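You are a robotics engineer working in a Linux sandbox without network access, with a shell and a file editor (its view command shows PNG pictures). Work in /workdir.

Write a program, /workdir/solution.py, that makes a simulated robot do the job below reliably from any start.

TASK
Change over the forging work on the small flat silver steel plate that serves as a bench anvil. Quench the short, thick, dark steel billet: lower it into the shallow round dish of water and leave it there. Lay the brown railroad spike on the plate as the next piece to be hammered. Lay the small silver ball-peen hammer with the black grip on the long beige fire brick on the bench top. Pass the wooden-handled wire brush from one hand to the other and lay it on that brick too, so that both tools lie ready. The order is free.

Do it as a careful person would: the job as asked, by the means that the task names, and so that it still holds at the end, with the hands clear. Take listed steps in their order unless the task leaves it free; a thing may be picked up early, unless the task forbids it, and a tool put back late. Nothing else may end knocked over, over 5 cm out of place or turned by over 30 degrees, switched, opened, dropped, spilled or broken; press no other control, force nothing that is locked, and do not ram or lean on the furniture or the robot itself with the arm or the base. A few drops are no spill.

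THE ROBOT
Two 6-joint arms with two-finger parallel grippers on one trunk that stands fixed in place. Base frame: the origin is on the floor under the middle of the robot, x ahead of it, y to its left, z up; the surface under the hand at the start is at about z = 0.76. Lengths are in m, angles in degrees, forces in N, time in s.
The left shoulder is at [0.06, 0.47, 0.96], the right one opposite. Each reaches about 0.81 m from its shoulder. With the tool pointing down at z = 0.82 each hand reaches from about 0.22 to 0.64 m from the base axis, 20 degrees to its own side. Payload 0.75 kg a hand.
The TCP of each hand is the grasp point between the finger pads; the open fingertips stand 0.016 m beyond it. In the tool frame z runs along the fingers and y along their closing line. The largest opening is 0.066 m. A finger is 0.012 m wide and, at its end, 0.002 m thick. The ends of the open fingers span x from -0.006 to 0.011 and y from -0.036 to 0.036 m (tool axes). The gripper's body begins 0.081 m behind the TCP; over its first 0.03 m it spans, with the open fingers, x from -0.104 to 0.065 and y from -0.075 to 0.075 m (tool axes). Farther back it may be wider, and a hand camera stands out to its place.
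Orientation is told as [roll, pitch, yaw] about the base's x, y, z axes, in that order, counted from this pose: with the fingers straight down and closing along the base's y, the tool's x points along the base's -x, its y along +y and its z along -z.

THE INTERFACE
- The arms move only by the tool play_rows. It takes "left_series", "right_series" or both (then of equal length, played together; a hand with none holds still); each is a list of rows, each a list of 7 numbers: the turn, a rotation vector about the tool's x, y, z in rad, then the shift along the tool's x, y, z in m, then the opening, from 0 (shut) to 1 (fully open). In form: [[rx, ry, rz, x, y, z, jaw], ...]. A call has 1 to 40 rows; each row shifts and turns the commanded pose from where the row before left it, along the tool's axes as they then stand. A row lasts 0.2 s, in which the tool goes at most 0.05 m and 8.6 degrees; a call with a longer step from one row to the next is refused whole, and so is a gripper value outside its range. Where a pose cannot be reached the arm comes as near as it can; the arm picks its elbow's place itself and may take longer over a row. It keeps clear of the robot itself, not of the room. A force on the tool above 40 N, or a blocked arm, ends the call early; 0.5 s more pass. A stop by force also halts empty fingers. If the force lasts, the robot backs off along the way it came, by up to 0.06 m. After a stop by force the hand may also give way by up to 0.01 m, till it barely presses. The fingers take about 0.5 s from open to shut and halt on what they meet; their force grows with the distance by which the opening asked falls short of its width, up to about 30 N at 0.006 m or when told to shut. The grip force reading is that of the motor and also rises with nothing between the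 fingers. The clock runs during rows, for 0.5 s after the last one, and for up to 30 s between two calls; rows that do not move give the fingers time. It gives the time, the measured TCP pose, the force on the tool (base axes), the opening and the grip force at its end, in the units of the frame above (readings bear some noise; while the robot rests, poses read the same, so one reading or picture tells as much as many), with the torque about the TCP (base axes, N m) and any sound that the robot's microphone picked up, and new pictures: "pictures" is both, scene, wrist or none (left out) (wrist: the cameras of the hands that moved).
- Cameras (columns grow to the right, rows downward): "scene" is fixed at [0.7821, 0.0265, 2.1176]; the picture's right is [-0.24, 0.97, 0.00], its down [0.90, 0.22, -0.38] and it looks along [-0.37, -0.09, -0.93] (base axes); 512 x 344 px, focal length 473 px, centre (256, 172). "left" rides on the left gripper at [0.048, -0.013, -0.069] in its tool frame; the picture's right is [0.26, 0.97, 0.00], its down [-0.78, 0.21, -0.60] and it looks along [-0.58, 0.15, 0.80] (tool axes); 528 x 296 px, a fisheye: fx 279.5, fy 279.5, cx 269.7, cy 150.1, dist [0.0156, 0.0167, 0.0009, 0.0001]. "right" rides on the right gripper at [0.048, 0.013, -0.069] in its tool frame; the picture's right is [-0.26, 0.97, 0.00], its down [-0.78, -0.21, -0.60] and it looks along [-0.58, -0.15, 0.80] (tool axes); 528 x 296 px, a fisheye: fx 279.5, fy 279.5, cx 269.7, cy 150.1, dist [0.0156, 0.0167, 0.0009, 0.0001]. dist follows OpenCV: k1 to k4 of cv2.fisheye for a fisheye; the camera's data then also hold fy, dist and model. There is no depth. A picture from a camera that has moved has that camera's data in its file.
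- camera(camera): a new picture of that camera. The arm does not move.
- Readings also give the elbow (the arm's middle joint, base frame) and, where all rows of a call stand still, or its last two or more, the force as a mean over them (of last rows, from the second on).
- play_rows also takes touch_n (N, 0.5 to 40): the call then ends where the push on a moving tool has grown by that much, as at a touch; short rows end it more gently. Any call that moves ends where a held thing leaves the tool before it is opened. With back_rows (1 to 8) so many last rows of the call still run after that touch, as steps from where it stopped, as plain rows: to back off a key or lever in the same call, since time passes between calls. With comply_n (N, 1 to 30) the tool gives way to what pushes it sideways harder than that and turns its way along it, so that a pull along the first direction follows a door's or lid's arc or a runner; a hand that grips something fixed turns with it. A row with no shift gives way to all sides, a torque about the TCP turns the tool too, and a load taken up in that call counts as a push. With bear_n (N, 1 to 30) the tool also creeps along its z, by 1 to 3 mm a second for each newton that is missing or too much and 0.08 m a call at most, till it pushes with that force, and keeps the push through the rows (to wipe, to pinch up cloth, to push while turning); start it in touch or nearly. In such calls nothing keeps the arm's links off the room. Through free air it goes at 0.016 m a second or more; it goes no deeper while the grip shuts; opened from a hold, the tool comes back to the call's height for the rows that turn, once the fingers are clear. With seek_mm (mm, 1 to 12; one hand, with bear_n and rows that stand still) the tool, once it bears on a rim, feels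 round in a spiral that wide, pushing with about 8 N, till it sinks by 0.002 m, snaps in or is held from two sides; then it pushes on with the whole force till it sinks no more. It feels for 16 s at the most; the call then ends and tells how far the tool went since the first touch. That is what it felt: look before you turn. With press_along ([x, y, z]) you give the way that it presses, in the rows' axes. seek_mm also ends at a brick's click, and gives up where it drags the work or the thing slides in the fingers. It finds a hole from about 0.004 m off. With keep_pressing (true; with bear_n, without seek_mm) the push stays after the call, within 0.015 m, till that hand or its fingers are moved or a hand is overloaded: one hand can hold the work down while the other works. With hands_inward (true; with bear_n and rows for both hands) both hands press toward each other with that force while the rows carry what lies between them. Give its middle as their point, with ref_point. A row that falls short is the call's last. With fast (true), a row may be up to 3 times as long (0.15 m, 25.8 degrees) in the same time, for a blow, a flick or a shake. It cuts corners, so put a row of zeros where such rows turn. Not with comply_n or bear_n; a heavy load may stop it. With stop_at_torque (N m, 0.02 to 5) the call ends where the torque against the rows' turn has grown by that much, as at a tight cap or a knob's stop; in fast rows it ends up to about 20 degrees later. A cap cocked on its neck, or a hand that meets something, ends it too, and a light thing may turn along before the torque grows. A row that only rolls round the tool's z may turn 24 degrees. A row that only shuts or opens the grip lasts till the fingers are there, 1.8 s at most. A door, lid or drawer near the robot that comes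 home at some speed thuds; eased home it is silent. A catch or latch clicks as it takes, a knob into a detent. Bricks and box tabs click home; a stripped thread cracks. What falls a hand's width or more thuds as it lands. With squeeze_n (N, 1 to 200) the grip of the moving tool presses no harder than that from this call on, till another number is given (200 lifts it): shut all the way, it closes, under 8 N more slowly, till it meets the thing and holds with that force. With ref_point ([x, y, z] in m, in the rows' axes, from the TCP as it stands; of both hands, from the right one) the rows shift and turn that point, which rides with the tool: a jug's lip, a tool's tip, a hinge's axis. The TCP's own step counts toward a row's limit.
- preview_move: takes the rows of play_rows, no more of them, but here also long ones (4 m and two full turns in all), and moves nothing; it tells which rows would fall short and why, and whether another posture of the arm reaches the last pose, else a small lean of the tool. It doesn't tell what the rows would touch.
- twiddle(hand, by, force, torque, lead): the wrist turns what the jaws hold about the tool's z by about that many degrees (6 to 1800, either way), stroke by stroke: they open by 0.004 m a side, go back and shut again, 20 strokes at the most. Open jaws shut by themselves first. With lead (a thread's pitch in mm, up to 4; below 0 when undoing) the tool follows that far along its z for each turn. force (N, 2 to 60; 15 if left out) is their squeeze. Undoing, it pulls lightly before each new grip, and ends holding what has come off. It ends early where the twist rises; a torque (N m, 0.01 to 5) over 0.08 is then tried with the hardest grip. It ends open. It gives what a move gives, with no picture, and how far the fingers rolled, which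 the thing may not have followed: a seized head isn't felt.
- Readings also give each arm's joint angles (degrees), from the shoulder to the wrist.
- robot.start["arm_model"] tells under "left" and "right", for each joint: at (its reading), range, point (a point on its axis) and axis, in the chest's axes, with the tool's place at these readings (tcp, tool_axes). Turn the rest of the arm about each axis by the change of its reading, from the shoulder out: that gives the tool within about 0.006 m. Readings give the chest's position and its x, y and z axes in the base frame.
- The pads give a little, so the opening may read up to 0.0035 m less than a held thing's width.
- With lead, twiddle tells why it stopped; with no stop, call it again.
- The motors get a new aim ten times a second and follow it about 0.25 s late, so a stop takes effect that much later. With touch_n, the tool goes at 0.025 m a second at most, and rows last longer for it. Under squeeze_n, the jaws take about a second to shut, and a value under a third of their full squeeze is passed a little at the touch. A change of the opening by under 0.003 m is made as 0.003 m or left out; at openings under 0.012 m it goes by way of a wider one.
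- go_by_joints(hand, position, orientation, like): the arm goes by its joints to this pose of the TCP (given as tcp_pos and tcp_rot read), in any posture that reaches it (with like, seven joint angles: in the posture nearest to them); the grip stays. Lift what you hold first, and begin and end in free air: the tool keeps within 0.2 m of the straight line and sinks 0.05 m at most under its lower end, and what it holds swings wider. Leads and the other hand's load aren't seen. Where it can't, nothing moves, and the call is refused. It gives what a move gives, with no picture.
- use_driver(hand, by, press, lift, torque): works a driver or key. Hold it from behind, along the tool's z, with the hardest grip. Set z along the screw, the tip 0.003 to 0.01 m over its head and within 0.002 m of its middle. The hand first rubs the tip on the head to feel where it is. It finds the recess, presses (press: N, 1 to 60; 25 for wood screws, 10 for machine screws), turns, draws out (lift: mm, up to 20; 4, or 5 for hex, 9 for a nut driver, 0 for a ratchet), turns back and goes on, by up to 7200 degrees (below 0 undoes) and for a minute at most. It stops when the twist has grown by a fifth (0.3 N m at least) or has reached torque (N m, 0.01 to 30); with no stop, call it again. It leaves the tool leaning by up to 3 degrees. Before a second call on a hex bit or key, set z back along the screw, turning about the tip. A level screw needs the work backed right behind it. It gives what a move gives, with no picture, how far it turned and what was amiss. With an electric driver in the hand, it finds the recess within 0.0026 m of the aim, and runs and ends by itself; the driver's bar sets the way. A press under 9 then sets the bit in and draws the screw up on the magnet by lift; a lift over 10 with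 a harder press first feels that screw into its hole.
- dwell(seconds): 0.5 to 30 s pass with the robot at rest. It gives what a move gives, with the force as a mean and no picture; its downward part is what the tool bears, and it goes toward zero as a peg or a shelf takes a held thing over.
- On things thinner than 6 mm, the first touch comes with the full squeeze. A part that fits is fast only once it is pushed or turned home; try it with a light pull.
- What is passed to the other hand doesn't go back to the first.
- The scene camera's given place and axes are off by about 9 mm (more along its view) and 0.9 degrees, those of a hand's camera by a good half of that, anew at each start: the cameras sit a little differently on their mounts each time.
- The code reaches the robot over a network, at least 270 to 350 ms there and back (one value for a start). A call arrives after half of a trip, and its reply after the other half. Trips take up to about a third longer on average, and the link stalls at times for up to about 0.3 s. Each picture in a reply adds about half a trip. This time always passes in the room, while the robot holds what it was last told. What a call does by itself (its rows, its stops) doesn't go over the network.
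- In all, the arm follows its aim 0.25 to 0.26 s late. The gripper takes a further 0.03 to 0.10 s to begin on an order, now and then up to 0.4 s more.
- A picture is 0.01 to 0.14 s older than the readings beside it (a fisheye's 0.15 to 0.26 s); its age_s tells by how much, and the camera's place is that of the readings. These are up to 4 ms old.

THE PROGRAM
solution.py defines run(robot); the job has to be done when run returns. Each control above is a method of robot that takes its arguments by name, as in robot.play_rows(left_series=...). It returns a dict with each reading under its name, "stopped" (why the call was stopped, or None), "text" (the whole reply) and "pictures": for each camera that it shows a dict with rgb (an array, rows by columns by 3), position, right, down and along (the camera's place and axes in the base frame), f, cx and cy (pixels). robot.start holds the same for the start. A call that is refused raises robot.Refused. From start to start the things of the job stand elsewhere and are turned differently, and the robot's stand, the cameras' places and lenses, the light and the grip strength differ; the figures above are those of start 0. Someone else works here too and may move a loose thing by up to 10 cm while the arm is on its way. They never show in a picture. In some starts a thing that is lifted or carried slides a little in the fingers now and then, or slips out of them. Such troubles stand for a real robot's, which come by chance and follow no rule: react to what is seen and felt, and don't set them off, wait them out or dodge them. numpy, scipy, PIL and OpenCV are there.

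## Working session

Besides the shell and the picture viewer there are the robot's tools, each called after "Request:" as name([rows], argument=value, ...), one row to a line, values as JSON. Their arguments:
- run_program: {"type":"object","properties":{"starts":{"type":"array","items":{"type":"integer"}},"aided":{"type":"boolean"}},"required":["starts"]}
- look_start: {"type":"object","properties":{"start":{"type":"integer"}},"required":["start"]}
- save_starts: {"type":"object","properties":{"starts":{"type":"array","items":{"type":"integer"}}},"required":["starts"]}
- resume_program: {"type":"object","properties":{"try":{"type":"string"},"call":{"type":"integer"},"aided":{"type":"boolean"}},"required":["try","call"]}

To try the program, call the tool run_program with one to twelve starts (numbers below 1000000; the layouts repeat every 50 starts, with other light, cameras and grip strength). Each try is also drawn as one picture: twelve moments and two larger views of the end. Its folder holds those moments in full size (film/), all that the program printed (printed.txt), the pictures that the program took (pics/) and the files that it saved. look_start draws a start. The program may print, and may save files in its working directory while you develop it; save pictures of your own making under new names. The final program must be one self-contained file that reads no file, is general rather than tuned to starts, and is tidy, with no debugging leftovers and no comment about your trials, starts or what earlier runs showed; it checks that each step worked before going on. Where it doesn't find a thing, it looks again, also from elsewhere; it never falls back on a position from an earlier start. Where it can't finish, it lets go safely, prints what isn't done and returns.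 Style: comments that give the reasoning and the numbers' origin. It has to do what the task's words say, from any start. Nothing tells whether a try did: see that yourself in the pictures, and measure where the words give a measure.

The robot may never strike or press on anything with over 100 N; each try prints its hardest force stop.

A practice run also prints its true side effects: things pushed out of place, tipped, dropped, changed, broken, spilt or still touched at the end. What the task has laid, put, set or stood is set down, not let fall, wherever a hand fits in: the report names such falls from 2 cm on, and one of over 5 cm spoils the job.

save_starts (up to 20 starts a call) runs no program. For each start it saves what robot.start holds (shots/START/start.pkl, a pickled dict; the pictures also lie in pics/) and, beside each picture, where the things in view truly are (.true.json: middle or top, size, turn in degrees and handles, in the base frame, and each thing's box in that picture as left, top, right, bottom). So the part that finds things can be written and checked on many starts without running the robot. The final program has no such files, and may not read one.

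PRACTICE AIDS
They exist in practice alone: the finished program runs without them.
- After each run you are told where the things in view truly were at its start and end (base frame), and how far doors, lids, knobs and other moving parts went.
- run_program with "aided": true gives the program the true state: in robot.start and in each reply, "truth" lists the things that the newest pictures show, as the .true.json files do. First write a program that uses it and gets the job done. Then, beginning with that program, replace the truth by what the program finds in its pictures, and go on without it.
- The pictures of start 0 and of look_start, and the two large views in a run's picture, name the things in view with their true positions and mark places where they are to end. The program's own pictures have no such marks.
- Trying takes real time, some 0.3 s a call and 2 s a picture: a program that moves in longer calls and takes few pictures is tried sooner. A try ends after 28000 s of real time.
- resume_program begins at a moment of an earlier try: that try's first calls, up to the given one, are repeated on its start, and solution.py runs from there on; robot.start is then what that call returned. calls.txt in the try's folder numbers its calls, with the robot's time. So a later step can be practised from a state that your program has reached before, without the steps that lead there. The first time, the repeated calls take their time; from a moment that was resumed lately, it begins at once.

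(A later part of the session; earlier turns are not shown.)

```bash
cd /workdir/dev && wc -l parts/*.py && cat parts/p1_geometry.py parts/p2_shapes.py
```

```text
  183 parts/p1_geometry.py
  140 parts/p2_shapes.py
  138 parts/p3_view.py
  251 parts/p4_align.py
  140 parts/p5_arm.py
  167 parts/p6_cell.py
  241 parts/p7_plan.py
  306 parts/p8_job.py
 1566 total
from collections import namedtuple
from contextlib import suppress
from copy import copy
from itertools import product

import cv2
import numpy as np
from scipy.spatial.transform import Rotation

HANDS = ("left", "right")
BENCH_Z = 0.76      # bench top, from the robot's description
FULL_OPEN = 0.066   # largest opening of the jaws
MM, DEG = 1e-3, np.pi / 180
UP = np.array([0.0, 0.0, 1.0])


class Trouble(Exception):
    """A step didn't work; the job looks at the bench again and goes on from what it finds."""


# ------------------------------------------------------------------ geometry
#
# A pose is (x, y, z, yaw, pitch, roll) in m and rad. A thing's x axis runs from its tail to its
# head, and its origin lies on whatever it rests on. A hand's origin is its TCP, its z axis runs up
# the fingers and its x axis is the way its camera faces; pitch swings the fingers that way.

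TOOL = np.array([-1, 1, -1])  # the robot's tool axes are a hand's axes with these signs


def turn(rotvec):
    return Rotation.from_rotvec(rotvec).as_matrix()


def turn_between(a, b):
    """Rotation vector, in base axes, that takes the axes a to the axes b."""
    return Rotation.from_matrix(b @ a.T).as_rotvec()


def wrap(angle, period=2 * np.pi):
    return (angle + period / 2) % period - period / 2


def axes_of(pose):
    return Rotation.from_euler("ZYX", pose[..., 3:] * [1, -1, 1]).as_matrix()


def pose_of(position, axes):
    return np.r_[position, Rotation.from_matrix(axes).as_euler("ZYX") * [1, -1, 1]]


def pose_at(x=0, y=0, z=0, yaw=0, pitch=0, roll=0):
    return np.array([x, y, z, yaw, pitch, roll], float)


def to_base(pose, points):
    return points @ axes_of(pose).T + pose[:3]


def to_local(pose, points):
    return (points - pose[:3]) @ axes_of(pose)


def compose(pose, local):
    """The pose that is `local` as seen from `pose`."""
    return pose_of(to_base(pose, local[:3]), axes_of(pose) @ axes_of(local))


def relative(pose, other):
    """The pose `other` as seen from `pose`."""
    return pose_of(to_local(pose, other[:3]), axes_of(pose).T @ axes_of(other))


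def read_pose(reply, hand):
    """TCP and tool axes as the robot reads them."""
    axes = Rotation.from_euler("xyz", reply[hand + "_tcp_rot"], degrees=True).as_matrix()
    return np.array(reply[hand + "_tcp_pos"]), axes * TOOL


class Chain:
    """Kinematics of one arm, from the model that the robot gives of itself."""

    def __init__(self, start, hand):
        model = start["arm_model"][hand]
        origin = np.array(start["chest position"])
        self.hand = hand
        self.joints = [i for i, (low, high) in enumerate(model["range"]) if high > low]
        self.home = np.radians(model["at"])[self.joints]
        self.low, self.high = np.radians(model["range"])[self.joints].T
        self.points = np.array(model["point"])[self.joints] + origin
        self.axes = np.array(model["axis"])[self.joints]
        self.axes /= np.linalg.norm(self.axes, axis=1, keepdims=True)
        self.tcp = np.array(model["tcp"]) + origin
        self.tool = Rotation.from_matrix(np.array(model["tool_axes"]).T).as_matrix()
        self.shoulder, elbow, wrist = self.points[[1, 2, 4]]
        self.reach = np.linalg.norm(elbow - self.shoulder) + np.linalg.norm(wrist - elbow)
        self.hand_length = np.linalg.norm(self.tcp - wrist)

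    def read(self, reply):
        return np.radians(reply[self.hand + "_joint angles"])[self.joints]

    def forward(self, q):
        """TCP, tool axes, and a point on and the direction of each joint's axis."""
        rot, shift, points, axes = np.eye(3), np.zeros(3), [], []
        for step, point, axis in zip(turn(self.axes * (q - self.home)[:, None]), self.points, self.axes):
            points.append(rot @ point + shift)
            axes.append(rot @ axis)
            shift = shift + rot @ (point - step @ point)
            rot = rot @ step
        return rot @ self.tcp + shift, rot @ self.tool, np.array(points), np.array(axes)

    def link_balls(self, q):
        """The upper arm and the forearm as balls (x, y, z, radius)."""
        shoulder, elbow, wrist = self.forward(q)[2][[1, 2, 4]]
        points = np.vstack([np.linspace(shoulder, elbow, 10), np.linspace(elbow, wrist, 10)])
        return np.c_[points, np.full(len(points), 0.05)]

    def moment(self, q, load):
        """How hard the arm and a load (kg) weigh on the shoulder; the arm's own masses are estimates."""
        tcp, _, points, _ = self.forward(q)
        radii = np.linalg.norm((np.vstack([points[[2, 4]], tcp]) - self.shoulder)[:, :2], axis=1)
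        return 9.81 * radii @ (0.93, 0.87, 0.4 + load)

    def bearing(self, point):
        """Direction of a point from the shoulder."""
        return np.arctan2(point[1] - self.shoulder[1], point[0] - self.shoulder[0])

    def inverse(self, tcp, tool):
        """Joint angles of the usual, elbow-up posture for a pose; None if there are none."""
        wrist = tcp - self.hand_length * tool[:, 2]
        if np.linalg.norm(wrist - self.shoulder) > self.reach:
            return None
        # Waist and wrist roll are turned to about the right place, Newton's method does the rest.
        q = self.home.copy()
        swing = wrap(self.bearing(wrist) - self.bearing(self.points[4]))
        q[0] += swing * np.sign(self.axes[0, 2])
        q[5] += turn_between(turn(UP * swing) @ self.tool, tool)[2] * np.sign(self.axes[5, 2])
        for _ in range(20):
            at, axes, points, directions = self.forward(q)
            miss = np.r_[tcp - at, turn_between(axes, tool)]
            if np.linalg.norm(miss) < 1e-4:
                return wrap(q)
            slope = np.c_[np.cross(directions, at - points), directions].T
            step = np.linalg.lstsq(slope, miss, rcond=1e-3)[0]
            q = q + step * min(1, 0.5 / np.abs(step).max())
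        return None

    def path(self, start, end, step):
        """Hand poses from start to end, about `step` apart.

        The wrist swings round the shoulder, so all of the way is within reach if both ends are,
        and the hand turns the way round that keeps its roll joint off the stops.
        """
        def polar(pose):
            wrist = to_base(pose, UP * self.hand_length)
            bearing = self.bearing(wrist)
            radius = np.linalg.norm((wrist - self.shoulder)[:2])
            return np.array([bearing, radius, wrist[2], wrap(pose[3] - bearing), *pose[4:]])

        a, b = polar(start), polar(end)
        # A turn of 1 rad moves the far parts of the hand and its load by about 0.25 m.
        length = np.linalg.norm((b - a) * [max(a[1], b[1]), 1, 1, 0.25, 0.25, 0.25])
        poses = np.linspace(a, b, int(length / step) + 2)[1:]
        # Stop short of the stretched-out arm, where the joints would race.
        farthest = np.sqrt((0.975 * self.reach) ** 2 - (poses[:, 2] - self.shoulder[2]) ** 2)
        bearing, radius = poses[:, 0].copy(), np.minimum(poses[:, 1], farthest)
        poses[:, :2] = self.shoulder[:2] + radius[:, None] * np.c_[np.cos(bearing), np.sin(bearing)]
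        poses[:, 3] += bearing
        poses[:, :3] -= self.hand_length * axes_of(poses)[:, :, 2]
        return poses


# The hand as balls (x, y, z, radius in mm; one side, the other is its mirror image). A finger's y
# counts from its pad. The body: hand camera, finger rail, the block opposite the camera, wrist.
FINGER_BALLS = np.array([(-8, 1, -13, 2), (2, 1, -13, 2), (-8, 4, 0, 5), (3, 4, 0, 5), (-11, 9, 15, 7),
                         (8, 9, 15, 7), (-18, 14, 35, 10), (18, 14, 35, 10), (0, 12, 55, 20)]) * MM
BODY_BALLS = np.array([(-54, 13, 78, 13), (0, 15, 85, 33), (0, 50, 85, 33), (90, 5, 113, 33), (50, 0, 120, 20),
                       (0, 0, 140, 45), (0, 0, 190, 45)]) * MM


def hand_balls(pose, opening):
    half = np.vstack([FINGER_BALLS + [0, opening / 2, 0, 0], BODY_BALLS])
    balls = np.vstack([half, half * [1, -1, 1, 1]])
    return np.c_[to_base(pose, balls[:, :3]), balls[:, 3]]


# -------------------------------------------------------------------- things
#
# The things are the same from start to start; their outlines (mm) and colours were measured in
# close-ups. Colours are (lightness, red - blue, green - grey) in log units, relative to the bench.

LIGHT, WARM = 0, 1
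WOOD, RUST, CLAY = (0.1, 0.23, 0.02), (-0.07, 0.26, -0.035), (0.27, 0.16, 0.03)
STEEL, DARK_STEEL, RUBBER = (0.1, -0.04, 0.01), (-0.14, -0.09, -0.02), (-0.33, 0, 0)
BRIGHT, ENAMEL, WIRE = (0.28, -0.03, 0), (-0.22, -0.04, 0), (-0.4, -0.16, -0.01)

# An outline runs counter-clockwise round a level face. It is looked for in the picture's
# `channel`; `sign` is 1 where the face stands out from its surroundings in that channel, and 0
# where that depends on the background and on how the shadows fall.
Outline = namedtuple("Outline", "points normals colour channel sign")


def outline(corners, z, colour, channel, sign, closed=True):
    """Points every 4 mm along a polygon at the height z, with their outward normals."""
    corners = np.array([(*corner, z) for corner in corners], float)
    points, normals = [], []
    for a, b in zip(corners, np.roll(corners, -1, axis=0) if closed else corners[1:]):
        length = np.linalg.norm(b - a)
        count = max(1, round(length / (4 if length > 40 else 2.5)))  # short edges fix the ends: more weight
        points += [a + (b - a) * (i + 0.5) / count for i in range(count)]
        normals += [np.cross(b - a, UP) / length] * count
    return Outline(np.array(points) * MM, np.array(normals), np.array(colour, np.float32), channel, sign)


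def box(length, width):
    return [(-length / 2, -width / 2), (length / 2, -width / 2), (length / 2, width / 2), (-length / 2, width / 2)]


def circle(radius):
    return [(radius * np.cos(a), radius * np.sin(a)) for a in np.arange(72) * 5 * DEG]


def mirrored(corners):
    return [(x, -y) for x, y in corners[::-1]]


def both_sides(half):
    """A polygon that is symmetric about its long axis, from its left half listed head to tail."""
    return mirrored(half) + half


SPIKE = [(-80, 0), (-56, -8), (68.5, -8), (68.5, -11.5), (80.5, -9.5), (79.5, 24.5), (68.5, 25.5), (68.5, 8), (-56, 8)]
BRUSH = both_sides([(133, 4), (128, 12), (119, 15.5), (10, 15.5), (-17, 10.5), (-121, 12.5), (-131, 10.5), (-136, 4)])
BRUSH_BELLY = [(4, 26), (5, 0), (125, 0), (126, 26)]
BRUSH_FLANK = [(-136, 9), (-131, 4.5), (128, 4.5), (133, 9), (133, 15), (128, 19.5), (-131, 19.5), (-136, 15)]
BRISTLES = [(4, 4), (4, -20), (125, -20), (125, 4)]
HAMMER_STEEL = [(-5, -7.5), (105, -8), (106, -16), (109, -20), (107, -27), (115, -33), (123, -27), (120, -19),
                (125, -11), (125, 10), (120, 27), (123, 32), (123, 59), (106, 59), (106, 32), (109, 27), (105, 10),
                (-5, 8.5)]
HAMMER_GRIP = [(-5, 13.5), (-120, 15.5), (-126, 11), (-126, -9), (-120, -13.5), (-5, -11.5)]


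class Shape:
    """One way a thing can lie; lengths are given in mm.

    period: the turn after which it looks the same; top: its height; mass: in kg, from its size;
    balance: x of its centre of mass; width: across where it is gripped; tips: how high above its
    foot the fingertips belong; belly: (x, height) along its underside.
    """

    def __init__(self, outlines, period, top, mass=0, balance=0, width=0, tips=0, belly=((0, 0),)):
        self.outlines, self.period, self.mass, self.belly = outlines, period * DEG, mass, np.transpose(belly) * MM
        self.top, self.balance, self.width, self.tips = np.array([top, balance, width, tips]) * MM
        self.points = np.vstack([o.points for o in outlines])
        self.normals = np.vstack([o.normals for o in outlines])
        self.radius = np.linalg.norm(self.points[:, :2], axis=1).max()

    def fits(self, opening):
        """Whether shut jaws read right for this thing: less where the pads give or it has rolled over."""
        return -8 * MM < opening - self.width < 4 * MM

    def outside(self, pose, points):
        """How far points are, seen from above, outside the thing at a pose; negative inside."""
        local = to_local(pose, points)[:, :2]
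        if not self.period:
            return np.linalg.norm(local, axis=1) - self.radius
        offsets = local[:, None] - self.points[:, :2]
        distances = np.linalg.norm(offsets, axis=-1)
        nearest, each = distances.argmin(1), np.arange(len(points))
        return distances[each, nearest] * np.sign((offsets[each, nearest] * self.normals[nearest, :2]).sum(1))

    def surface(self, pose, points):
        """Height of the thing over the bench at points seen from above; its outermost 2 mm don't count."""
        depth = -self.outside(pose, points)
        top = self.top if self.period else np.interp(depth, (5 * MM, 15 * MM), (self.top, FLOORS["dish"]))
        return np.where(depth > 2 * MM, pose[2] + top - BENCH_Z, 0)

    def centre(self, pose):
        """The point under the centre of mass."""
        return to_base(pose, np.array([self.balance, 0, 0]))

    def footprint(self, pose):
        """Points (as balls of no size) round the thing's underside."""
        points = to_base(pose, self.points[::3] * [1, 1, 0])
        return np.c_[points, np.zeros(len(points))]

    def body(self, pose):
        """Balls that cover the thing with 4 mm to spare."""
        inside = (self.points - 7 * MM * self.normals) * [1, 1, 0]
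        points = np.vstack([inside + UP * z for z in (7 * MM, self.top - 7 * MM)])
        return np.c_[to_base(pose, points), np.full(len(points), 11 * MM)]


def spike(corners):
    return Shape([outline(corners, 15, RUST, WARM, 1)], 360, 16, mass=0.31, balance=10, width=16, tips=1.5)


def hammer(steel, grip):
    outlines = [outline(steel, 14.5, STEEL, LIGHT, 0), outline(grip, 14, RUBBER, LIGHT, 0, closed=False)]
    return Shape(outlines, 360, 24, mass=0.35, balance=54, width=21, tips=1.5)


def toppled_brush(wood, bristles):
    outlines = [outline(wood, 25, WOOD, WARM, 1), outline(bristles, 22, WIRE, WARM, 0)]
    return Shape(outlines, 360, 31, mass=0.1, balance=37, width=40, tips=6)


# For each thing its usual way of lying, then those in which it may land after a slip.
SHAPES = {
    "brick": [Shape([outline(box(228.5, 115), 63, CLAY, WARM, 1)], 180, 64)],
    # The dish alone is round and hollow; its outlines are the water's edge and the rim.
    "dish": [Shape([outline(circle(47.6), 11.5, BRIGHT, LIGHT, 1), outline(circle(67.7), 39, ENAMEL, LIGHT, 0)],
                   0, 41)],
    "plate": [Shape([outline(box(110, 70), 8, BRIGHT, LIGHT, 1)], 180, 8)],
    "hammer": [hammer(HAMMER_STEEL, HAMMER_GRIP), hammer(mirrored(HAMMER_STEEL), mirrored(HAMMER_GRIP))],
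    # Standing on its bristles, the brush is held by its wooden back, 26 to 40 mm up.
    "brush": [Shape([outline(BRUSH, 33, WOOD, WARM, 1)], 360, 40, mass=0.1, balance=37, width=30, tips=18,
                    belly=BRUSH_BELLY),
              toppled_brush(BRUSH_FLANK, BRISTLES), toppled_brush(mirrored(BRUSH_FLANK), mirrored(BRISTLES))],
    "spike": [spike(SPIKE), spike(mirrored(SPIKE))],
    "billet": [Shape([outline(box(90, 28), 22, DARK_STEEL, WARM, 0)], 180, 22, mass=0.435, width=28, tips=3)],
}
GOALS = {"hammer": "brick", "brush": "brick", "billet": "dish", "spike": "plate"}
FLOORS = {"bench": 0, "dish": 4 * MM, "plate": 8 * MM, "brick": 64 * MM}  # where a load comes to lie
```

```bash
cd /workdir/dev && cat parts/p3_view.py parts/p4_align.py
```

```text
# ------------------------------------------------------------------ pictures

def sample(image, pixels):
    """Bilinear values of an image at an array of pixel positions; 0 outside it."""
    flat = pixels.reshape(-1, 2).astype(np.float32)
    padded = np.vstack([flat, np.zeros((-len(flat) % 512, 2), np.float32)]).reshape(-1, 512, 2)
    values = cv2.remap(image, padded, None, cv2.INTER_LINEAR)
    return values.reshape(-1, *image.shape[2:])[:len(flat)].reshape(*pixels.shape[:-1], *image.shape[2:])


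def slopes(image, blur):
    """Gradient (d/dcolumn, d/drow), scaled so that a sharp step of height h reads about h."""
    smooth = cv2.GaussianBlur(image, (0, 0), blur)
    scale = 2.5 * np.hypot(blur, 0.8) / 8
    return np.dstack([cv2.Sobel(smooth, -1, 1, 0, scale=scale), cv2.Sobel(smooth, -1, 0, 1, scale=scale)])


def edge_votes(slope, normals, sign):
    """From -1 to 1: how well the gradients agree with an edge that has these outward normals.

    Steps well over 0.12 (12 % in brightness) all count alike, so that a hard shadow edge
    doesn't outweigh the fainter true edge beside it, while stains count for little.
    """
    across = slope[..., 0] * normals[..., 0] + slope[..., 1] * normals[..., 1]
    along = slope[..., 0] * normals[..., 1] - slope[..., 1] * normals[..., 0]
    power = across ** 2 + along ** 2 + 0.12 ** 2
    return np.where(sign, -across * np.abs(across), across ** 2 - along ** 2) / power


class View:
    """One picture, its lens, and which of its pixels show the bench rather than the robot."""

    def __init__(self, picture):
        self.picture = picture
        self.position = np.array(picture["position"], float)
        self.axes = Rotation.from_matrix(np.array([picture[k] for k in ("right", "down", "along")]).T).as_matrix()
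        # Logarithms make the steps at edges independent of exposure and colour cast.
        red, green, blue = np.moveaxis(np.log(picture["rgb"].astype(np.float32) + 12), -1, 0)
        light = (red + green + blue) / 3
        self.channels = {LIGHT: light, WARM: light + 1.7 * (red - blue)}
        self.colours = np.dstack([light, red - blue, green - (red + blue) / 2])
        self.clear = np.zeros(light.shape, np.float32)
        self.clear[3:-3, 3:-3] = 1

    def project(self, points, position, axes):
        """Pixels of base-frame points; position and axes may be stacks of camera poses."""
        lens = self.picture
        x, y, z = np.moveaxis((points - position[..., None, :]) @ axes, -1, 0)
        if "dist" in lens:
            radius = np.hypot(x, y) + 1e-9
            angle = np.arctan2(radius, z)
            scale = angle * np.polyval([*lens["dist"][::-1], 1], angle ** 2) / radius
        else:
            scale = 1 / np.maximum(z, 1e-3)
        return np.stack([lens["cx"] + lens["f"] * x * scale, lens["cy"] + lens.get("fy", lens["f"]) * y * scale], -1)

    def project_edges(self, points, tangents, position, axes):
        """Pixels of edge points, and the unit normals there (outward, for faces seen from above)."""
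        pixels = self.project(points, position, axes)
        ahead = self.project(points + tangents * MM, position, axes) - pixels
        ahead /= np.linalg.norm(ahead, axis=-1, keepdims=True) + 1e-9
        return pixels, np.stack([-ahead[..., 1], ahead[..., 0]], -1)

    def hide_polygon(self, pixels):
        polygon = [np.clip(pixels, -4000, 4000).astype(np.int32)]
        cv2.fillPoly(self.clear, polygon, 0)
        cv2.polylines(self.clear, polygon, True, 0, 8)

    def hide_balls(self, balls):
        centres = self.project(balls[:, :3], self.position, self.axes)
        sines = np.minimum(balls[:, 3] / np.linalg.norm(balls[:, :3] - self.position, axis=1), 1)
        for (column, row), radius in zip(centres, self.picture["f"] * np.arcsin(sines)):
            cv2.circle(self.clear, (round(column), round(row)), int(radius) + 1, 0, -1)

    def without(self, points):
        """A copy in which the edges through these points don't count."""
        view = copy(self)
        view.clear = self.clear.copy()
        view.hide_balls(np.c_[points, np.full(len(points), 3 * MM)])
        return view

    def shows(self, points):
        return sample(self.clear, self.project(points, self.position, self.axes)) > 0.99

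    def balance_colours(self):
        """Count colours from that of the bench, which fills most of the working area."""
        grid = np.stack(np.meshgrid(np.arange(0.25, 0.66, 0.01), np.arange(-0.45, 0.45, 0.01), BENCH_Z), -1)
        grid = grid.reshape(-1, 3)
        pixels = self.project(grid[self.shows(grid)], self.position, self.axes)
        self.colours -= np.median(sample(self.colours, pixels) if len(pixels) > 50 else self.colours[::9, 9], axis=0)

    def likeness(self, pixels, colour):
        """From 0 to 1: how much pixels look like a colour. Lightness counts little, for the shadows."""
        misfit = (((sample(self.colours, pixels) - colour) / np.float32([0.4, 0.12, 0.06])) ** 2).sum(-1)
        return 1 / (1 + misfit ** 2)


def sweep(views, shape, frame, low, high, swing=np.pi):
    """The best place of a shape on the xy plane of a frame: between two corners, turned by `swing` at most.

    The pictures are redrawn as a map of the plane of each outline, where the outline has its true
    size wherever it lies; all places and turns are then tried. An edge counts as far as the colour
    4 mm inside it is right. Gives the share of the outline that was found, and the pose.
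    """
    cell, bins = 2 * MM, 32
    pad = int(shape.radius / cell) + 2
    rows, cols = (round((b - a) / cell) + 1 for a, b in zip(low, high))
    x, y = np.meshgrid(*(a + cell * np.arange(-pad, n + pad) for a, n in zip(low, (rows, cols))), indexing="ij")
    directions = np.arange(bins) * 2 * np.pi / bins
    normals = np.stack([np.cos(directions), np.sin(directions)], -1).astype(np.float32)
    maps = []
    for o in shape.outlines:
        plane = to_base(frame, np.dstack([x, y, np.full_like(x, o.points[0, 2])]))
        total, seen_by = np.zeros((bins, *x.shape), np.float32), 0
        for view in views:
            pixels = view.project(plane, view.position, view.axes)
            slope = slopes(sample(cv2.GaussianBlur(view.channels[o.channel], (0, 0), 0.6), pixels), 0.8)
            like = cv2.blur(view.likeness(pixels, o.colour), (2, 2))
            clear = cv2.erode(sample(view.clear, pixels), np.ones((3, 3)))
            for layer, normal in zip(total, normals):
                votes = edge_votes(slope, normal[::-1], o.sign)
                layer += np.minimum(votes, votes * np.roll(like, np.round(2 * normal).astype(int), (0, 1))) * clear
            seen_by = seen_by + clear
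        maps.append(total / np.maximum(seen_by, 1))
    best, pose, swing = -np.inf, None, min(swing, shape.period / 2)
    for yaw in np.arange(-swing, swing + 1e-6, 2.5 * DEG):
        total, rot = np.zeros((rows, cols), np.float32), turn(UP * yaw)[:2]
        for o, votes in zip(shape.outlines, maps):
            cells = np.round(o.points @ rot.T / cell).astype(int) + pad
            facing = np.round((np.arctan2(o.normals[:, 1], o.normals[:, 0]) + yaw) * bins / 2 / np.pi)
            for (i, j), k in zip(cells, facing.astype(int) % bins):
                total += votes[k, i:i + rows, j:j + cols]
        i, j = np.unravel_index(total.argmax(), total.shape)
        if total[i, j] > best:
            best, pose = total[i, j], pose_at(low[0] + i * cell, low[1] + j * cell, 0, yaw)
    return best / len(shape.points), compose(frame, pose)


class EdgeFit:
    """Fits a model's edges to a picture.

    `edges(ys)` gives the pixels and outward normals of the model's edge points for a stack of
    parameter vectors; the parameters have mean 0 and the covariance `prior` before the fit.
    """

    def __init__(self, view, edges, channel, sign, prior):
        self.view, self.edges, self.channel, self.sign, self.prior = view, edges, channel, sign, prior
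        self.y = np.zeros(len(prior))
        self.information = np.zeros_like(prior)

    def slopes(self, blur):
        return {channel: slopes(image, blur) for channel, image in self.view.channels.items()}

    def read(self, fields, pixels):
        return np.where((self.channel == LIGHT)[:, None], sample(fields[LIGHT], pixels), sample(fields[WARM], pixels))

    def search(self):
        """Random search over the prior, from a blurred picture to a sharp one."""
        random = np.random.default_rng(0)
        root = np.linalg.cholesky(self.prior)

        def draw(count):
            return random.normal(size=(count, len(root))) @ root.T

        reach = np.median(np.linalg.norm(self.edges(draw(40))[0] - self.edges(self.y[None])[0], axis=-1))
        ys = draw(int(np.clip(100 * reach, 300, 3000))) * 1.2
        for blur in (4, 3, 2.2, 1.6, 1.2, 1):
            if blur > max(reach / 2, 1.2):
                continue
            fields, score = self.slopes(blur), []
            for part in np.array_split(ys, len(ys) // 300 + 1):
                pixels, normals = self.edges(part)
                votes = edge_votes(self.read(fields, pixels), normals, self.sign)
                score.append(((votes - 0.1) * sample(self.view.clear, pixels)).sum(1))
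            # Among equally good fits the one nearer the prior's middle wins.
            score = np.concatenate(score) - 0.3 * (np.linalg.solve(root, ys.T) ** 2).sum(0)
            best = ys[np.argsort(-score)[:20]]
            ys = np.vstack([best, np.repeat(best, 20, axis=0) + draw(400) * min(0.5, 1.3 * blur / reach)])
        self.y = best[0]

    def refine(self, use=True):
        """Gauss-Newton on the distances to the nearest edges; notes which points found one."""
        fields, steps = self.slopes(0.8), np.sqrt(np.diag(self.prior)) * 0.01
        prior_information = np.linalg.inv(self.prior)
        for window in (3.5, 3, 2.5, 2, 2):
            pixels, normals = self.edges(np.vstack([self.y, self.y + np.diag(steps)]))
            jacobian = ((pixels[1:] - pixels[0]) * normals[0]).sum(-1).T / steps
            offsets = np.arange(-window, window + 0.1, 0.25)
            line = pixels[0] + offsets[:, None, None] * normals[0]
            slope = self.read(fields, line)
            rise = -(slope * normals[0]).sum(-1)
            strength = np.where(self.sign, rise, np.abs(rise))
            peak = np.zeros(strength.shape, bool)
            peak[1:-1] = (strength[1:-1] > strength[:-2]) & (strength[1:-1] >= strength[2:])
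            votes = np.maximum(edge_votes(slope, normals[0], self.sign), 0) * peak
            nearest = (votes / (1 + (offsets[:, None] / window) ** 2)).argmax(0)
            miss = offsets[nearest]
            self.visible = sample(self.view.clear, line).min(0) > 0.99
            self.votes = votes[nearest, np.arange(len(miss))] * self.visible / (1 + (miss / 1.5) ** 4)
            # Neighbouring points err alike, so each counts as if it were good to 1.2 px only.
            weight = self.votes * use / 1.2 ** 2
            self.information = jacobian.T @ (jacobian * weight[:, None])
            self.y = self.y + np.linalg.solve(self.information + prior_information,
                                              jacobian.T @ (weight * miss) - prior_information @ self.y)


# Corners of the open finger on the tool's +y side as the hand camera sees it (tool axes, mm):
# far end of the outer edge, the two corners of the tip, far end of the inner edge.
FINGER = np.array([(18.3, 54.5, -30), (8.8, 34.5, 16), (-1, 33, 16), (-18.4, 38, -30)]) * MM
MOUNT_SPREAD = np.array([0.4 * DEG] * 3 + [4 * MM, 4 * MM, 5 * MM])  # "a good half" of 9 mm and 0.9 degrees


def finger_edges():
    shares = (np.linspace(0.15, 0.97, 24), np.linspace(0.2, 0.8, 8), np.linspace(0.03, 1.2, 24))
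    points = np.vstack([a + np.outer(t, b - a) for a, b, t in zip(FINGER, FINGER[1:], shares)])
    tangents = np.vstack([[(b - a) / np.linalg.norm(b - a)] * len(t) for a, b, t in zip(FINGER, FINGER[1:], shares)])
    return np.vstack([points, points * [1, -1, 1]]), np.vstack([tangents, tangents * [-1, 1, -1]])


class Map:
    """Where the things are, and how far the arms and cameras are from what they report.

    The arms' readings are off by several degrees, which offsets at the six joints explain well.
    One Kalman filter holds those offsets, the cameras' mounts and the things' poses,
    so every picture of known things also sharpens the hand-eye calibration.
    """

    def __init__(self, start):
        self.chains = {hand: Chain(start, hand) for hand in HANDS}
        self.slots, spreads = {}, []
        blocks = {"scene": [0.8 * DEG] * 3 + [10 * MM, 10 * MM, 16 * MM]}
        for hand in HANDS:
            blocks[hand, "joints"] = np.array([1.5, 1.2, 1.2, 3, 3, 3.5]) * DEG
            blocks[hand, "shift"] = [8 * MM] * 3
            blocks[hand, "mount"] = MOUNT_SPREAD
        blocks.update({name: [1.0] * 6 for name in SHAPES})
        for key, spread in blocks.items():
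            self.slots[key] = slice(len(spreads), len(spreads) + len(spread))
            spreads += list(spread)
        self.x, self.cov = np.zeros(len(spreads)), np.diag(np.square(spreads))
        self.shapes = {}   # how each thing lies, for those whose place is known
        self.mounts = {}   # nominal pose of each hand camera in its tool frame
        for hand in HANDS:
            view, (tcp, tool) = View(start["pictures"][hand]), read_pose(start, hand)
            self.mounts[hand] = (view.position - tcp) @ tool, tool.T @ view.axes
            # The joint offsets turn the tool by degrees but move its TCP by millimetres only.
            q = self.chains[hand].read(start)
            slope = self.jacobian(lambda x: self.tool_pose(hand, q, x)[0])
            self.absorb(slope, np.eye(3) * (3 * MM) ** 2, np.zeros(3), np.zeros((3, 3)))

    def __getitem__(self, key):
        return self.x[self.slots[key]].copy()

    def jacobian(self, function):
        middle = function(self.x)
        return np.array([(function(self.x + step) - middle) / 1e-5 for step in np.eye(len(self.x)) * 1e-5]).T

    def absorb(self, slope, noise, y, after):
        """Take in that y = slope (x - self.x) + noise came out as y, with the covariance `after`."""
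        before = slope @ self.cov @ slope.T + noise
        gain = np.linalg.solve(before, slope @ self.cov).T
        self.x = self.x + gain @ y
        self.cov = self.cov - gain @ (before - after) @ gain.T
        self.cov = (self.cov + self.cov.T) / 2

    def tool_pose(self, hand, q, x=None):
        """True TCP and tool axes at the joint readings q."""
        x = self.x if x is None else x
        tcp, tool, _, _ = self.chains[hand].forward(q + x[self.slots[hand, "joints"]])
        return tcp + x[self.slots[hand, "shift"]], tool

    def mount(self, hand, error):
        position, axes = self.mounts[hand]
        return position + error[..., 3:], turn(error[..., :3]) @ axes

    def camera_pose(self, view, x):
        if view.name == "scene":
            error = x[self.slots["scene"]]
            return view.told[0] + error[3:], turn(error[:3]) @ view.told[1]
        tcp, tool = self.tool_pose(view.name, self.chains[view.name].read(view.reply), x)
        position, axes = self.mount(view.name, x[self.slots[view.name, "mount"]])
        return tcp + tool @ position, tool @ axes

    def fit_mount(self, reply, hand):
        """Find the camera's place on its hand from the dark, fully open fingers in its picture."""
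        view, (points, tangents) = View(reply["pictures"][hand]), finger_edges()
        view.channels[LIGHT] *= -1
        slot = self.slots[hand, "mount"]
        fit = EdgeFit(view, lambda ys: view.project_edges(points, tangents, *self.mount(hand, self.x[slot] + ys)),
                      np.full(len(points), LIGHT), np.ones(len(points)), self.cov[slot, slot].copy())
        fit.search()
        fit.refine()
        support = fit.votes.sum() / max(fit.visible.sum(), 1)
        if support > 0.5:
            after = np.linalg.inv(fit.information / 2 + np.linalg.inv(fit.prior))
            self.absorb(np.eye(len(self.x))[slot], 0, fit.y, after)
        return support

    def hand_pose(self, reply, hand):
        tcp, tool = self.tool_pose(hand, self.chains[hand].read(reply))
        return pose_of(tcp, tool * TOOL)

    def arm_balls(self, reply, hand):
        return np.vstack([hand_balls(self.hand_pose(reply, hand), reply[hand + "_grip_width"]),
                          self.chains[hand].link_balls(self.chains[hand].read(reply))])

    def view(self, reply, name):
        """A picture of a reply, with its camera's calibrated pose and the robot masked out."""
        view = View(reply["pictures"][name])
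        view.name, view.reply, view.told = name, reply, (view.position, view.axes)
        view.position, view.axes = self.camera_pose(view, self.x)
        for hand in HANDS:
            if hand == name:
                self.hide_fingers(view, reply[hand + "_grip_width"])
            else:
                view.hide_balls(self.arm_balls(reply, hand))
        return view

    def hide_fingers(self, view, width):
        outer, tip, heel, inner = FINGER - [0, (FULL_OPEN - width) / 2, 0]
        # Once the jaws leave their stop, the fingers' bosses rise over the outer edge, up to the tips' level.
        outer = tip + 1.5 * (outer - tip) if width > 0.06 else tip + [0, 0.3, 0]
        corners = np.array([outer, tip, heel, heel + 1.8 * (inner - heel), (-0.03, 0.2, -0.09), (0.03, 0.2, -0.06)])
        rim = np.vstack([np.linspace(a, b, 12) for a, b in zip(corners, np.roll(corners, -1, axis=0))])
        for side in (1, -1):
            view.hide_polygon(view.project(rim * [1, side, 1], *self.mount(view.name, self[view.name, "mount"])))

    def put(self, name, shape, pose, spread, view=None):
        """Start a thing's estimate afresh; found in `view`, it shares that camera's error too."""
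        slot = self.slots[name]
        self.x[slot], self.shapes[name] = pose, shape
        link = np.eye(len(self.x))
        link[slot] = 0
        if view is not None:
            middle = to_base(pose, UP * shape.top)
            ray = (middle - view.position) @ view.axes

            def foot(x):
                position, axes = self.camera_pose(view, x)
                down = axes @ ray
                hit = position + down * (middle[2] - position[2]) / down[2]
                return pose_at(*hit[:2], yaw=turn_between(view.axes, axes)[2])

            link[slot] = self.jacobian(foot)
        self.cov = link @ self.cov @ link.T
        self.loosen(name, spread)

    def loosen(self, name, spread):
        """Add doubt about a thing's pose; each row of `spread` is one way in which it may be off."""
        self.cov[self.slots[name], self.slots[name]] += spread.T @ spread

    def fit(self, view, names):
        """Fit the named things and the camera to a picture together; nothing is kept yet."""
        shapes, poses = [self.shapes[name] for name in names], np.array([self[name] for name in names])
        owner, channel, sign, *colour = np.vstack([[(i, o.channel, o.sign, *o.colour)] * len(o.points)
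                                                   for i, shape in enumerate(shapes) for o in shape.outlines]).T

        def edges(ys, inset=0):
            points, tangents = [], []
            for shape, pose in zip(shapes, np.swapaxes(poses + ys[:, 6:].reshape(len(ys), -1, 6), 0, 1)):
                axes = np.swapaxes(axes_of(pose), 1, 2)
                points.append((shape.points - inset * shape.normals) @ axes + pose[:, None, :3])
                tangents.append(np.cross(UP, shape.normals) @ axes)
            return view.project_edges(np.hstack(points), np.hstack(tangents),
                                      view.position + ys[:, 3:6], turn(ys[:, :3]) @ view.axes)

        def seen(x):
            position, axes = self.camera_pose(view, x)
            return np.concatenate([turn_between(view.axes, axes), position, *(x[self.slots[n]] for n in names)])

        # What the filter's model leaves out: sag and play in the arm, and the outlines' own errors.
        slack = [0.01 * DEG] * 3 + [0.1 * MM] * 3 if view.name == "scene" else [0.25 * DEG] * 3 + [1.2 * MM] * 3
        slack += [0.8 * MM, 0.8 * MM, 0.5 * MM, 0.4 * DEG, 0.2 * DEG, 0.2 * DEG] * len(names)
        slope, noise = self.jacobian(seen), np.diag(np.square(slack))
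        fit = EdgeFit(view, edges, channel, sign, slope @ self.cov @ slope.T + noise)
        fit.search()
        fit.refine()
        votes = fit.votes * view.likeness(edges(fit.y[None], 4 * MM)[0][0], np.transpose(colour))
        fit.slope, fit.noise, fit.owner = slope, noise, np.array(names)[owner.astype(int)]
        fit.support = {n: votes[fit.owner == n].sum() / max(fit.visible[fit.owner == n].sum(), 10) for n in names}
        return fit

    def keep(self, fit, names):
        """Update the filter from a fit, with the edges of the named things only."""
        fit.refine(np.isin(fit.owner, names))
        self.absorb(fit.slope, fit.noise, fit.y, np.linalg.inv(fit.information + np.linalg.inv(fit.prior)))
        fit.view.position, fit.view.axes = self.camera_pose(fit.view, self.x)
```

```bash
cd /workdir/dev && cat parts/p5_arm.py parts/p6_cell.py
```

```text
# ---------------------------------------------------------------------- arms

# Step lengths per row of 0.2 s: an empty hand, a loaded one, and close to things.
BRISK, STEADY, GENTLE = 0.035, 0.022, 0.012
JAW_ROOM = 9 * MM  # between each open pad and the thing; the hand gets within 3 mm of its aim
# At 0.55 N per mm, a lead within these limits lets a blocked hand press with 25 N at most.
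LEAD_LIMITS = (-0.03, -0.03, -0.018, -0.1, -0.1, -0.1), (0.03, 0.03, 0.06, 0.1, 0.1, 0.1)


class Arm:
    """One arm, told where to go in true poses.

    The soft joints come to rest up to 10 mm short, and 25 mm more under the billet. So the command
    is kept ahead of the wanted reading by a `lead`, which `settle` learns from what is missing.
    """

    def __init__(self, cell, hand):
        self.cell, self.hand, self.chain = cell, hand, cell.map.chains[hand]
        self.command, self.lead = read_pose(cell.reply, hand), np.zeros(6)
        self.goal, self.opening = self.pose(), FULL_OPEN
        self.load = None
        self.engaged = False  # whether the fingers are down among the things
        # Behind the bench and turned inward, the hand leaves the scene camera a clear view.
        side = np.sign(self.chain.shoulder[1])
        self.rest_pose = pose_at(0.09, 0.22 * side, 1.02, -80 * DEG * side)

    def pose(self):
        return self.cell.map.hand_pose(self.cell.reply, self.hand)

    def width(self):
        return self.cell.reply[self.hand + "_grip_width"]

    def load_pose(self, pose=None):
        """Pose of the thing in the hand, with the hand where it is or at `pose`."""
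        return compose(self.pose() if pose is None else pose, relative(self.load.grip, pose_at()))

    def solve(self, pose):
        return self.chain.inverse(pose[:3] - self.cell.map[self.hand, "shift"], axes_of(pose) * TOOL)

    def rows_along(self, poses, step):
        """Rows through the poses, within the limits of 0.05 m and 8.6 degrees, and the last command.

        A change of the lead is spread over rows too: as a jump it would read as a force.
        """
        rows, (tcp, tool) = [], self.command
        for pose in poses:
            q = self.solve(pose)
            if q is None:
                raise Trouble(f"the {self.hand} hand's way is out of reach")
            aim, axes = self.chain.forward(q - self.cell.map[self.hand, "joints"])[:2]
            shift = aim + self.lead[:3] - tcp
            spin = tool.T @ turn_between(tool, turn(self.lead[3:]) @ axes)
            count = int(max(np.linalg.norm(shift) / (1.4 * step), np.linalg.norm(spin) / (8.5 * DEG))) + 1
            for _ in range(count):
                rows.append([*(spin / count).tolist(), *(shift @ tool / count).tolist(), self.opening / FULL_OPEN])
                tool = tool @ turn(spin / count)
            tcp = tcp + shift
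        return rows, (tcp, tool)

    def play(self, rows):
        """Play rows; gives why they were stopped, or None. Notices a load that has left the hand."""
        fell_short = False
        for first in range(0, len(rows), 40):
            reply = self.cell.reply = self.cell.robot.play_rows(**{self.hand + "_series": rows[first:first + 40]})
            fell_short |= "out of reach" in reply["text"]
            if reply["stopped"]:
                break
        tcp, tool = read_pose(reply, self.hand)
        if reply["stopped"]:
            self.command, self.goal = (tcp, tool), self.pose()
        elif fell_short:  # the robot has cut the command back to what it could reach
            self.command = tcp + self.lead[:3], turn(self.lead[3:]) @ tool
        if self.load and self.width() < 0.4 * self.load.shape.width:
            name, self.load, self.lead = self.load.name, None, np.zeros(6)
            raise Trouble(f"the {name} has slipped out of the {self.hand} hand")
        return reply["stopped"]

    def wait_rows(self, count):
        return [[0.0] * 6 + [self.opening / FULL_OPEN]] * count

    def move(self, target, step=BRISK):
        """Go to a pose. Far out, friction can read as 40 N and stop the arm; it then goes on from there.

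        Empty fingers that are stopped down among the things have met one, and don't press on.
        """
        for _ in range(1 if self.engaged and not self.load else 4):
            rows, self.command = self.rows_along(self.chain.path(self.goal, target, step), step)
            self.goal = target.copy()
            stopped = self.play(rows + self.wait_rows(2))
            if not stopped:
                return
            if "force" not in stopped:
                break
        raise Trouble(f"the {self.hand} hand is held up")

    def settle(self, tolerance):
        """Correct the lead till the hand is within the tolerance of its goal; gives what is left."""
        for tries_left in (3, 2, 1, 0):
            pose = self.pose()
            miss = np.r_[(self.goal - pose)[:3], turn_between(axes_of(pose), axes_of(self.goal))]
            distance = np.linalg.norm(miss * [1, 1, 1, 0.1, 0.1, 0.1])
            if distance < tolerance or not tries_left:
                return distance
            self.lead = np.clip(self.lead + miss, *LEAD_LIMITS)
            self.move(self.goal, GENTLE)

    def land(self, height):
        """Lower the load till it rests, which should be at this TCP height; gives how much higher it was.

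        A change in the joints' friction reads like a touch, so the force is no guide. The load rests
        when the hand stops following: the soft arm then presses with 4 N more for each step of 8 mm.
        """
        self.move(self.goal - pose_at(z=28 * MM), GENTLE / 2)  # takes up the friction's 20 mm of slack
        stalls = 0
        while self.goal[2] > height - 48 * MM and self.pose()[2] > height - 12 * MM:
            before = self.pose()[2]
            self.move(self.goal - pose_at(z=8 * MM), GENTLE / 2)
            stalls = stalls + 1 if before - self.pose()[2] < 3 * MM else 0
            if stalls > (self.pose()[2] > height + 10 * MM):  # an early stall has to hold twice
                break
        self.lead = np.zeros(6)
        self.move(self.pose(), GENTLE)  # stop pressing, or the fingers would sink as they open
        return self.pose()[2] - height

    def set_jaws(self, opening):
        self.opening = float(min(opening, FULL_OPEN))
        self.play(self.wait_rows(3))

    def withdraw(self):
        """Open just enough, and draw the fingers straight up."""
        self.load = None
        self.set_jaws(max(self.opening, self.width() + 2 * JAW_ROOM))
        self.move(self.goal + pose_at(z=0.06), GENTLE)
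        self.engaged = False


# What a hand holds; `grip` is the hand's pose as seen from the thing.
Load = namedtuple("Load", "name shape grip")


# ------------------------------------------------------------------- looking

WORK_AREA = np.array([(0.2, -0.56), (0.74, 0.52)])  # the part of the bench that the arms reach
SHIFT = 0.12                                        # someone may move a thing by 0.1 m
# Doubt about a thing just found, lying level or leaning on another.
LEVEL = np.diag([3 * MM, 3 * MM, 0.3 * MM, 2 * DEG, 0.1 * DEG, 0.1 * DEG])
LEANING = np.diag([5 * MM, 5 * MM, 4 * MM, 2 * DEG, 3 * DEG, 3 * DEG])
# Share of the visible outline that has to be found: midway between what each thing gets in clear
# view (0.4 to 0.85) and what its likeliest double gets (0.1 to 0.3).
CONVINCING = {"brick": 0.36, "dish": 0.36, "plate": 0.42, "billet": 0.36, "spike": 0.27, "hammer": 0.28, "brush": 0.35}


def is_level(pose):
    """Whether a thing lies flat on the bench or on one of the holders."""
    return abs(pose[4]) < 1.5 * DEG and min(abs(pose[2] - BENCH_Z - floor) for floor in FLOORS.values()) < 3 * MM


def square(reach):
    return np.array([(-reach, -reach), (reach, reach)])


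class Cell:
    """The robot's latest reply, its arms, and what its cameras tell about the things."""

    def __init__(self, robot):
        self.robot, self.reply, self.map = robot, robot.start, Map(robot.start)
        self.arms = [Arm(self, hand) for hand in HANDS]
        self.expected = set()  # things that should lie where the map last had them
        self.unused_cameras = set(HANDS)
        for hand in HANDS:
            self.map.fit_mount(self.reply, hand)

    def other(self, arm):
        return self.arms[arm is self.arms[0]]

    def picture(self, camera):
        self.reply = {**self.reply, **self.robot.camera(camera=camera)}
        # At the start the dark fingers may have been seen against the robot's dark stand.
        if camera in self.unused_cameras:
            self.unused_cameras.remove(camera)
            self.map.fit_mount(self.reply, camera)
        return self.map.view(self.reply, camera)

    def views(self, *cameras):
        """New pictures, with the robot and what it holds masked out."""
        views = [self.picture(camera) for camera in cameras]
        for view in views:
            for arm in self.arms:
                if arm.load:
                    view.hide_balls(arm.load.shape.body(arm.load_pose()))
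            view.balance_colours()
        return views

    def things(self):
        """Shape and pose of each thing that is known, on the bench or in a hand."""
        held = {arm.load.name: (arm.load.shape, arm.load_pose()) for arm in self.arms if arm.load}
        return {**held, **{name: (shape, self.map[name]) for name, shape in self.map.shapes.items()}}

    def note(self, name, shape, pose, view=None):
        self.map.put(name, shape, pose, LEVEL if is_level(pose) else LEANING, view)
        self.expected.add(name)

    def forget(self, name):
        self.map.shapes.pop(name, None)

    def has_stayed(self, name, pose):
        return np.linalg.norm((self.map[name] - pose)[:2]) < 10 * MM

    def depth_in(self, holder, points):
        """How far the outermost of the points is inside the holder's outline."""
        if holder not in self.map.shapes:
            return -np.inf
        return -self.map.shapes[holder].outside(self.map[holder], np.atleast_2d(points)).max()

    def beneath(self, shape, pose):
        """What a thing at this pose would be resting on."""
        return next((holder for holder in FLOORS if self.depth_in(holder, shape.centre(pose)) > 0), "bench")

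    def resting(self, name, shape, pose):
        """A thing's pose once it has sunk onto what is under it.

        It balances on the two supports, one on each side of its centre of mass, that hold that centre highest.
        """
        along = np.arange(shape.points[:, 0].min(), shape.points[:, 0].max(), 3 * MM)
        axis = to_base(pose, np.outer(along, (1, 0, 0)))
        under = [below.surface(self.map[other], axis) for other, below in self.map.shapes.items() if other != name]
        heights = np.max([0 * along, *under], axis=0) - np.interp(along, *shape.belly)
        tail, head = along < shape.balance, along > shape.balance
        rises = (heights[head] - heights[tail, None]) / (along[head] - along[tail, None])
        middles = heights[tail, None] + rises * (shape.balance - along[tail, None])
        rise = np.clip(rises.flat[middles.argmax()], -0.7, 0.7)
        return pose_at(*pose[:2], BENCH_Z + middles.max() - rise * shape.balance, pose[3], np.arcsin(rise))

    def share_shown(self, views, shape, pose):
        points = to_base(pose, shape.points)
        return np.any([view.shows(points) for view in views], axis=0).mean()

    def convincing(self, name, views, found, shape, pose):
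        """A mistake hardly falls just where the thing is expected, so there a thing in shadow passes too."""
        expected = name in self.expected and np.linalg.norm((pose - self.map[name])[:2]) < 15 * MM
        return found > CONVINCING[name] * (0.55 if expected else 1) * max(self.share_shown(views, shape, pose), 0.35)

    def only(self, name, views):
        """The views without the other things' edges, since an edge belongs to one thing only."""
        for other, shape in self.map.shapes.items():
            if other != name:
                views = [view.without(to_base(self.map[other], shape.points)) for view in views]
        return views

    def match(self, name, views, shape, floor, area):
        """Sweep an area at one height; a match that wouldn't rest there is sought again as it would lie."""
        found, pose = sweep(views, shape, pose_at(z=BENCH_Z + floor), *area)
        for _ in range(4):
            rest = self.resting(name, shape, pose) if name in GOALS else pose
            if abs(rest[2] - pose[2]) < 3 * MM and abs(rest[4] - pose[4]) < 2 * DEG:
                return found, rest
            found, pose = sweep(views, shape, rest, *square(0.04))
        return 0, pose

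    def search(self, name, views, area):
        """Look for a thing in an area, in all the ways that it may lie, on the bench or on another thing."""
        views, options = self.only(name, views), []
        for holder, shape in product(FLOORS if name in GOALS else ["bench"], SHAPES[name]):
            low, high = area
            if holder != "bench":
                if holder not in self.map.shapes:
                    continue
                near = self.map[holder][:2] + square(self.map.shapes[holder].radius + shape.balance)
                low, high = np.maximum(low, near[0]), np.minimum(high, near[1])
            if (high > low).all():
                found, pose = self.match(name, views, shape, FLOORS[holder], (low, high))
                if self.convincing(name, views, found, shape, pose):
                    options.append((found * (1 if shape is SHAPES[name][0] else 0.95), shape, pose))
        if options:
            self.note(name, *max(options, key=lambda option: option[0])[1:], views[0])
        return bool(options)

    def still_there(self, name, views):
        """Whether a thing shows at its known place, and nowhere round it clearly better."""
        shape, known, views = self.map.shapes[name], self.map[name], self.only(name, views)
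        found, pose = sweep(views, shape, known, *square(10 * MM), 5 * DEG)
        self.map.loosen(name, np.diag(0.7 * wrap(pose - known)))
        rival = sweep(views, shape, known, *square(SHIFT), 20 * DEG)[0]
        return found > 0.88 * rival and self.convincing(name, views, found, shape, pose)

    def refine(self, views):
        """Sharpen the map and the calibration with all the known things that the pictures show."""
        for view in views:
            names = [name for name, shape in self.map.shapes.items()
                     if self.share_shown([view], shape, self.map[name]) > 0.2]
            if names:
                fit = self.map.fit(view, names)
                self.map.keep(fit, [name for name in names if fit.support[name] > 0.33])

    def take_stock(self, views):
        """Check the places of all things that the pictures show, and look for those that are missing."""
        for name, shape in list(self.map.shapes.items()):
            if self.share_shown(views, shape, self.map[name]) > 0.4:
                if not is_level(self.map[name]) or not self.still_there(name, views):
                    self.forget(name)
        # A thing that has fallen comes last, as it lies on top of the others.
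        for name in sorted(SHAPES, key=lambda name: name not in self.expected):
            if name not in self.things():
                self.search(name, views, WORK_AREA)
        self.refine(views)
```

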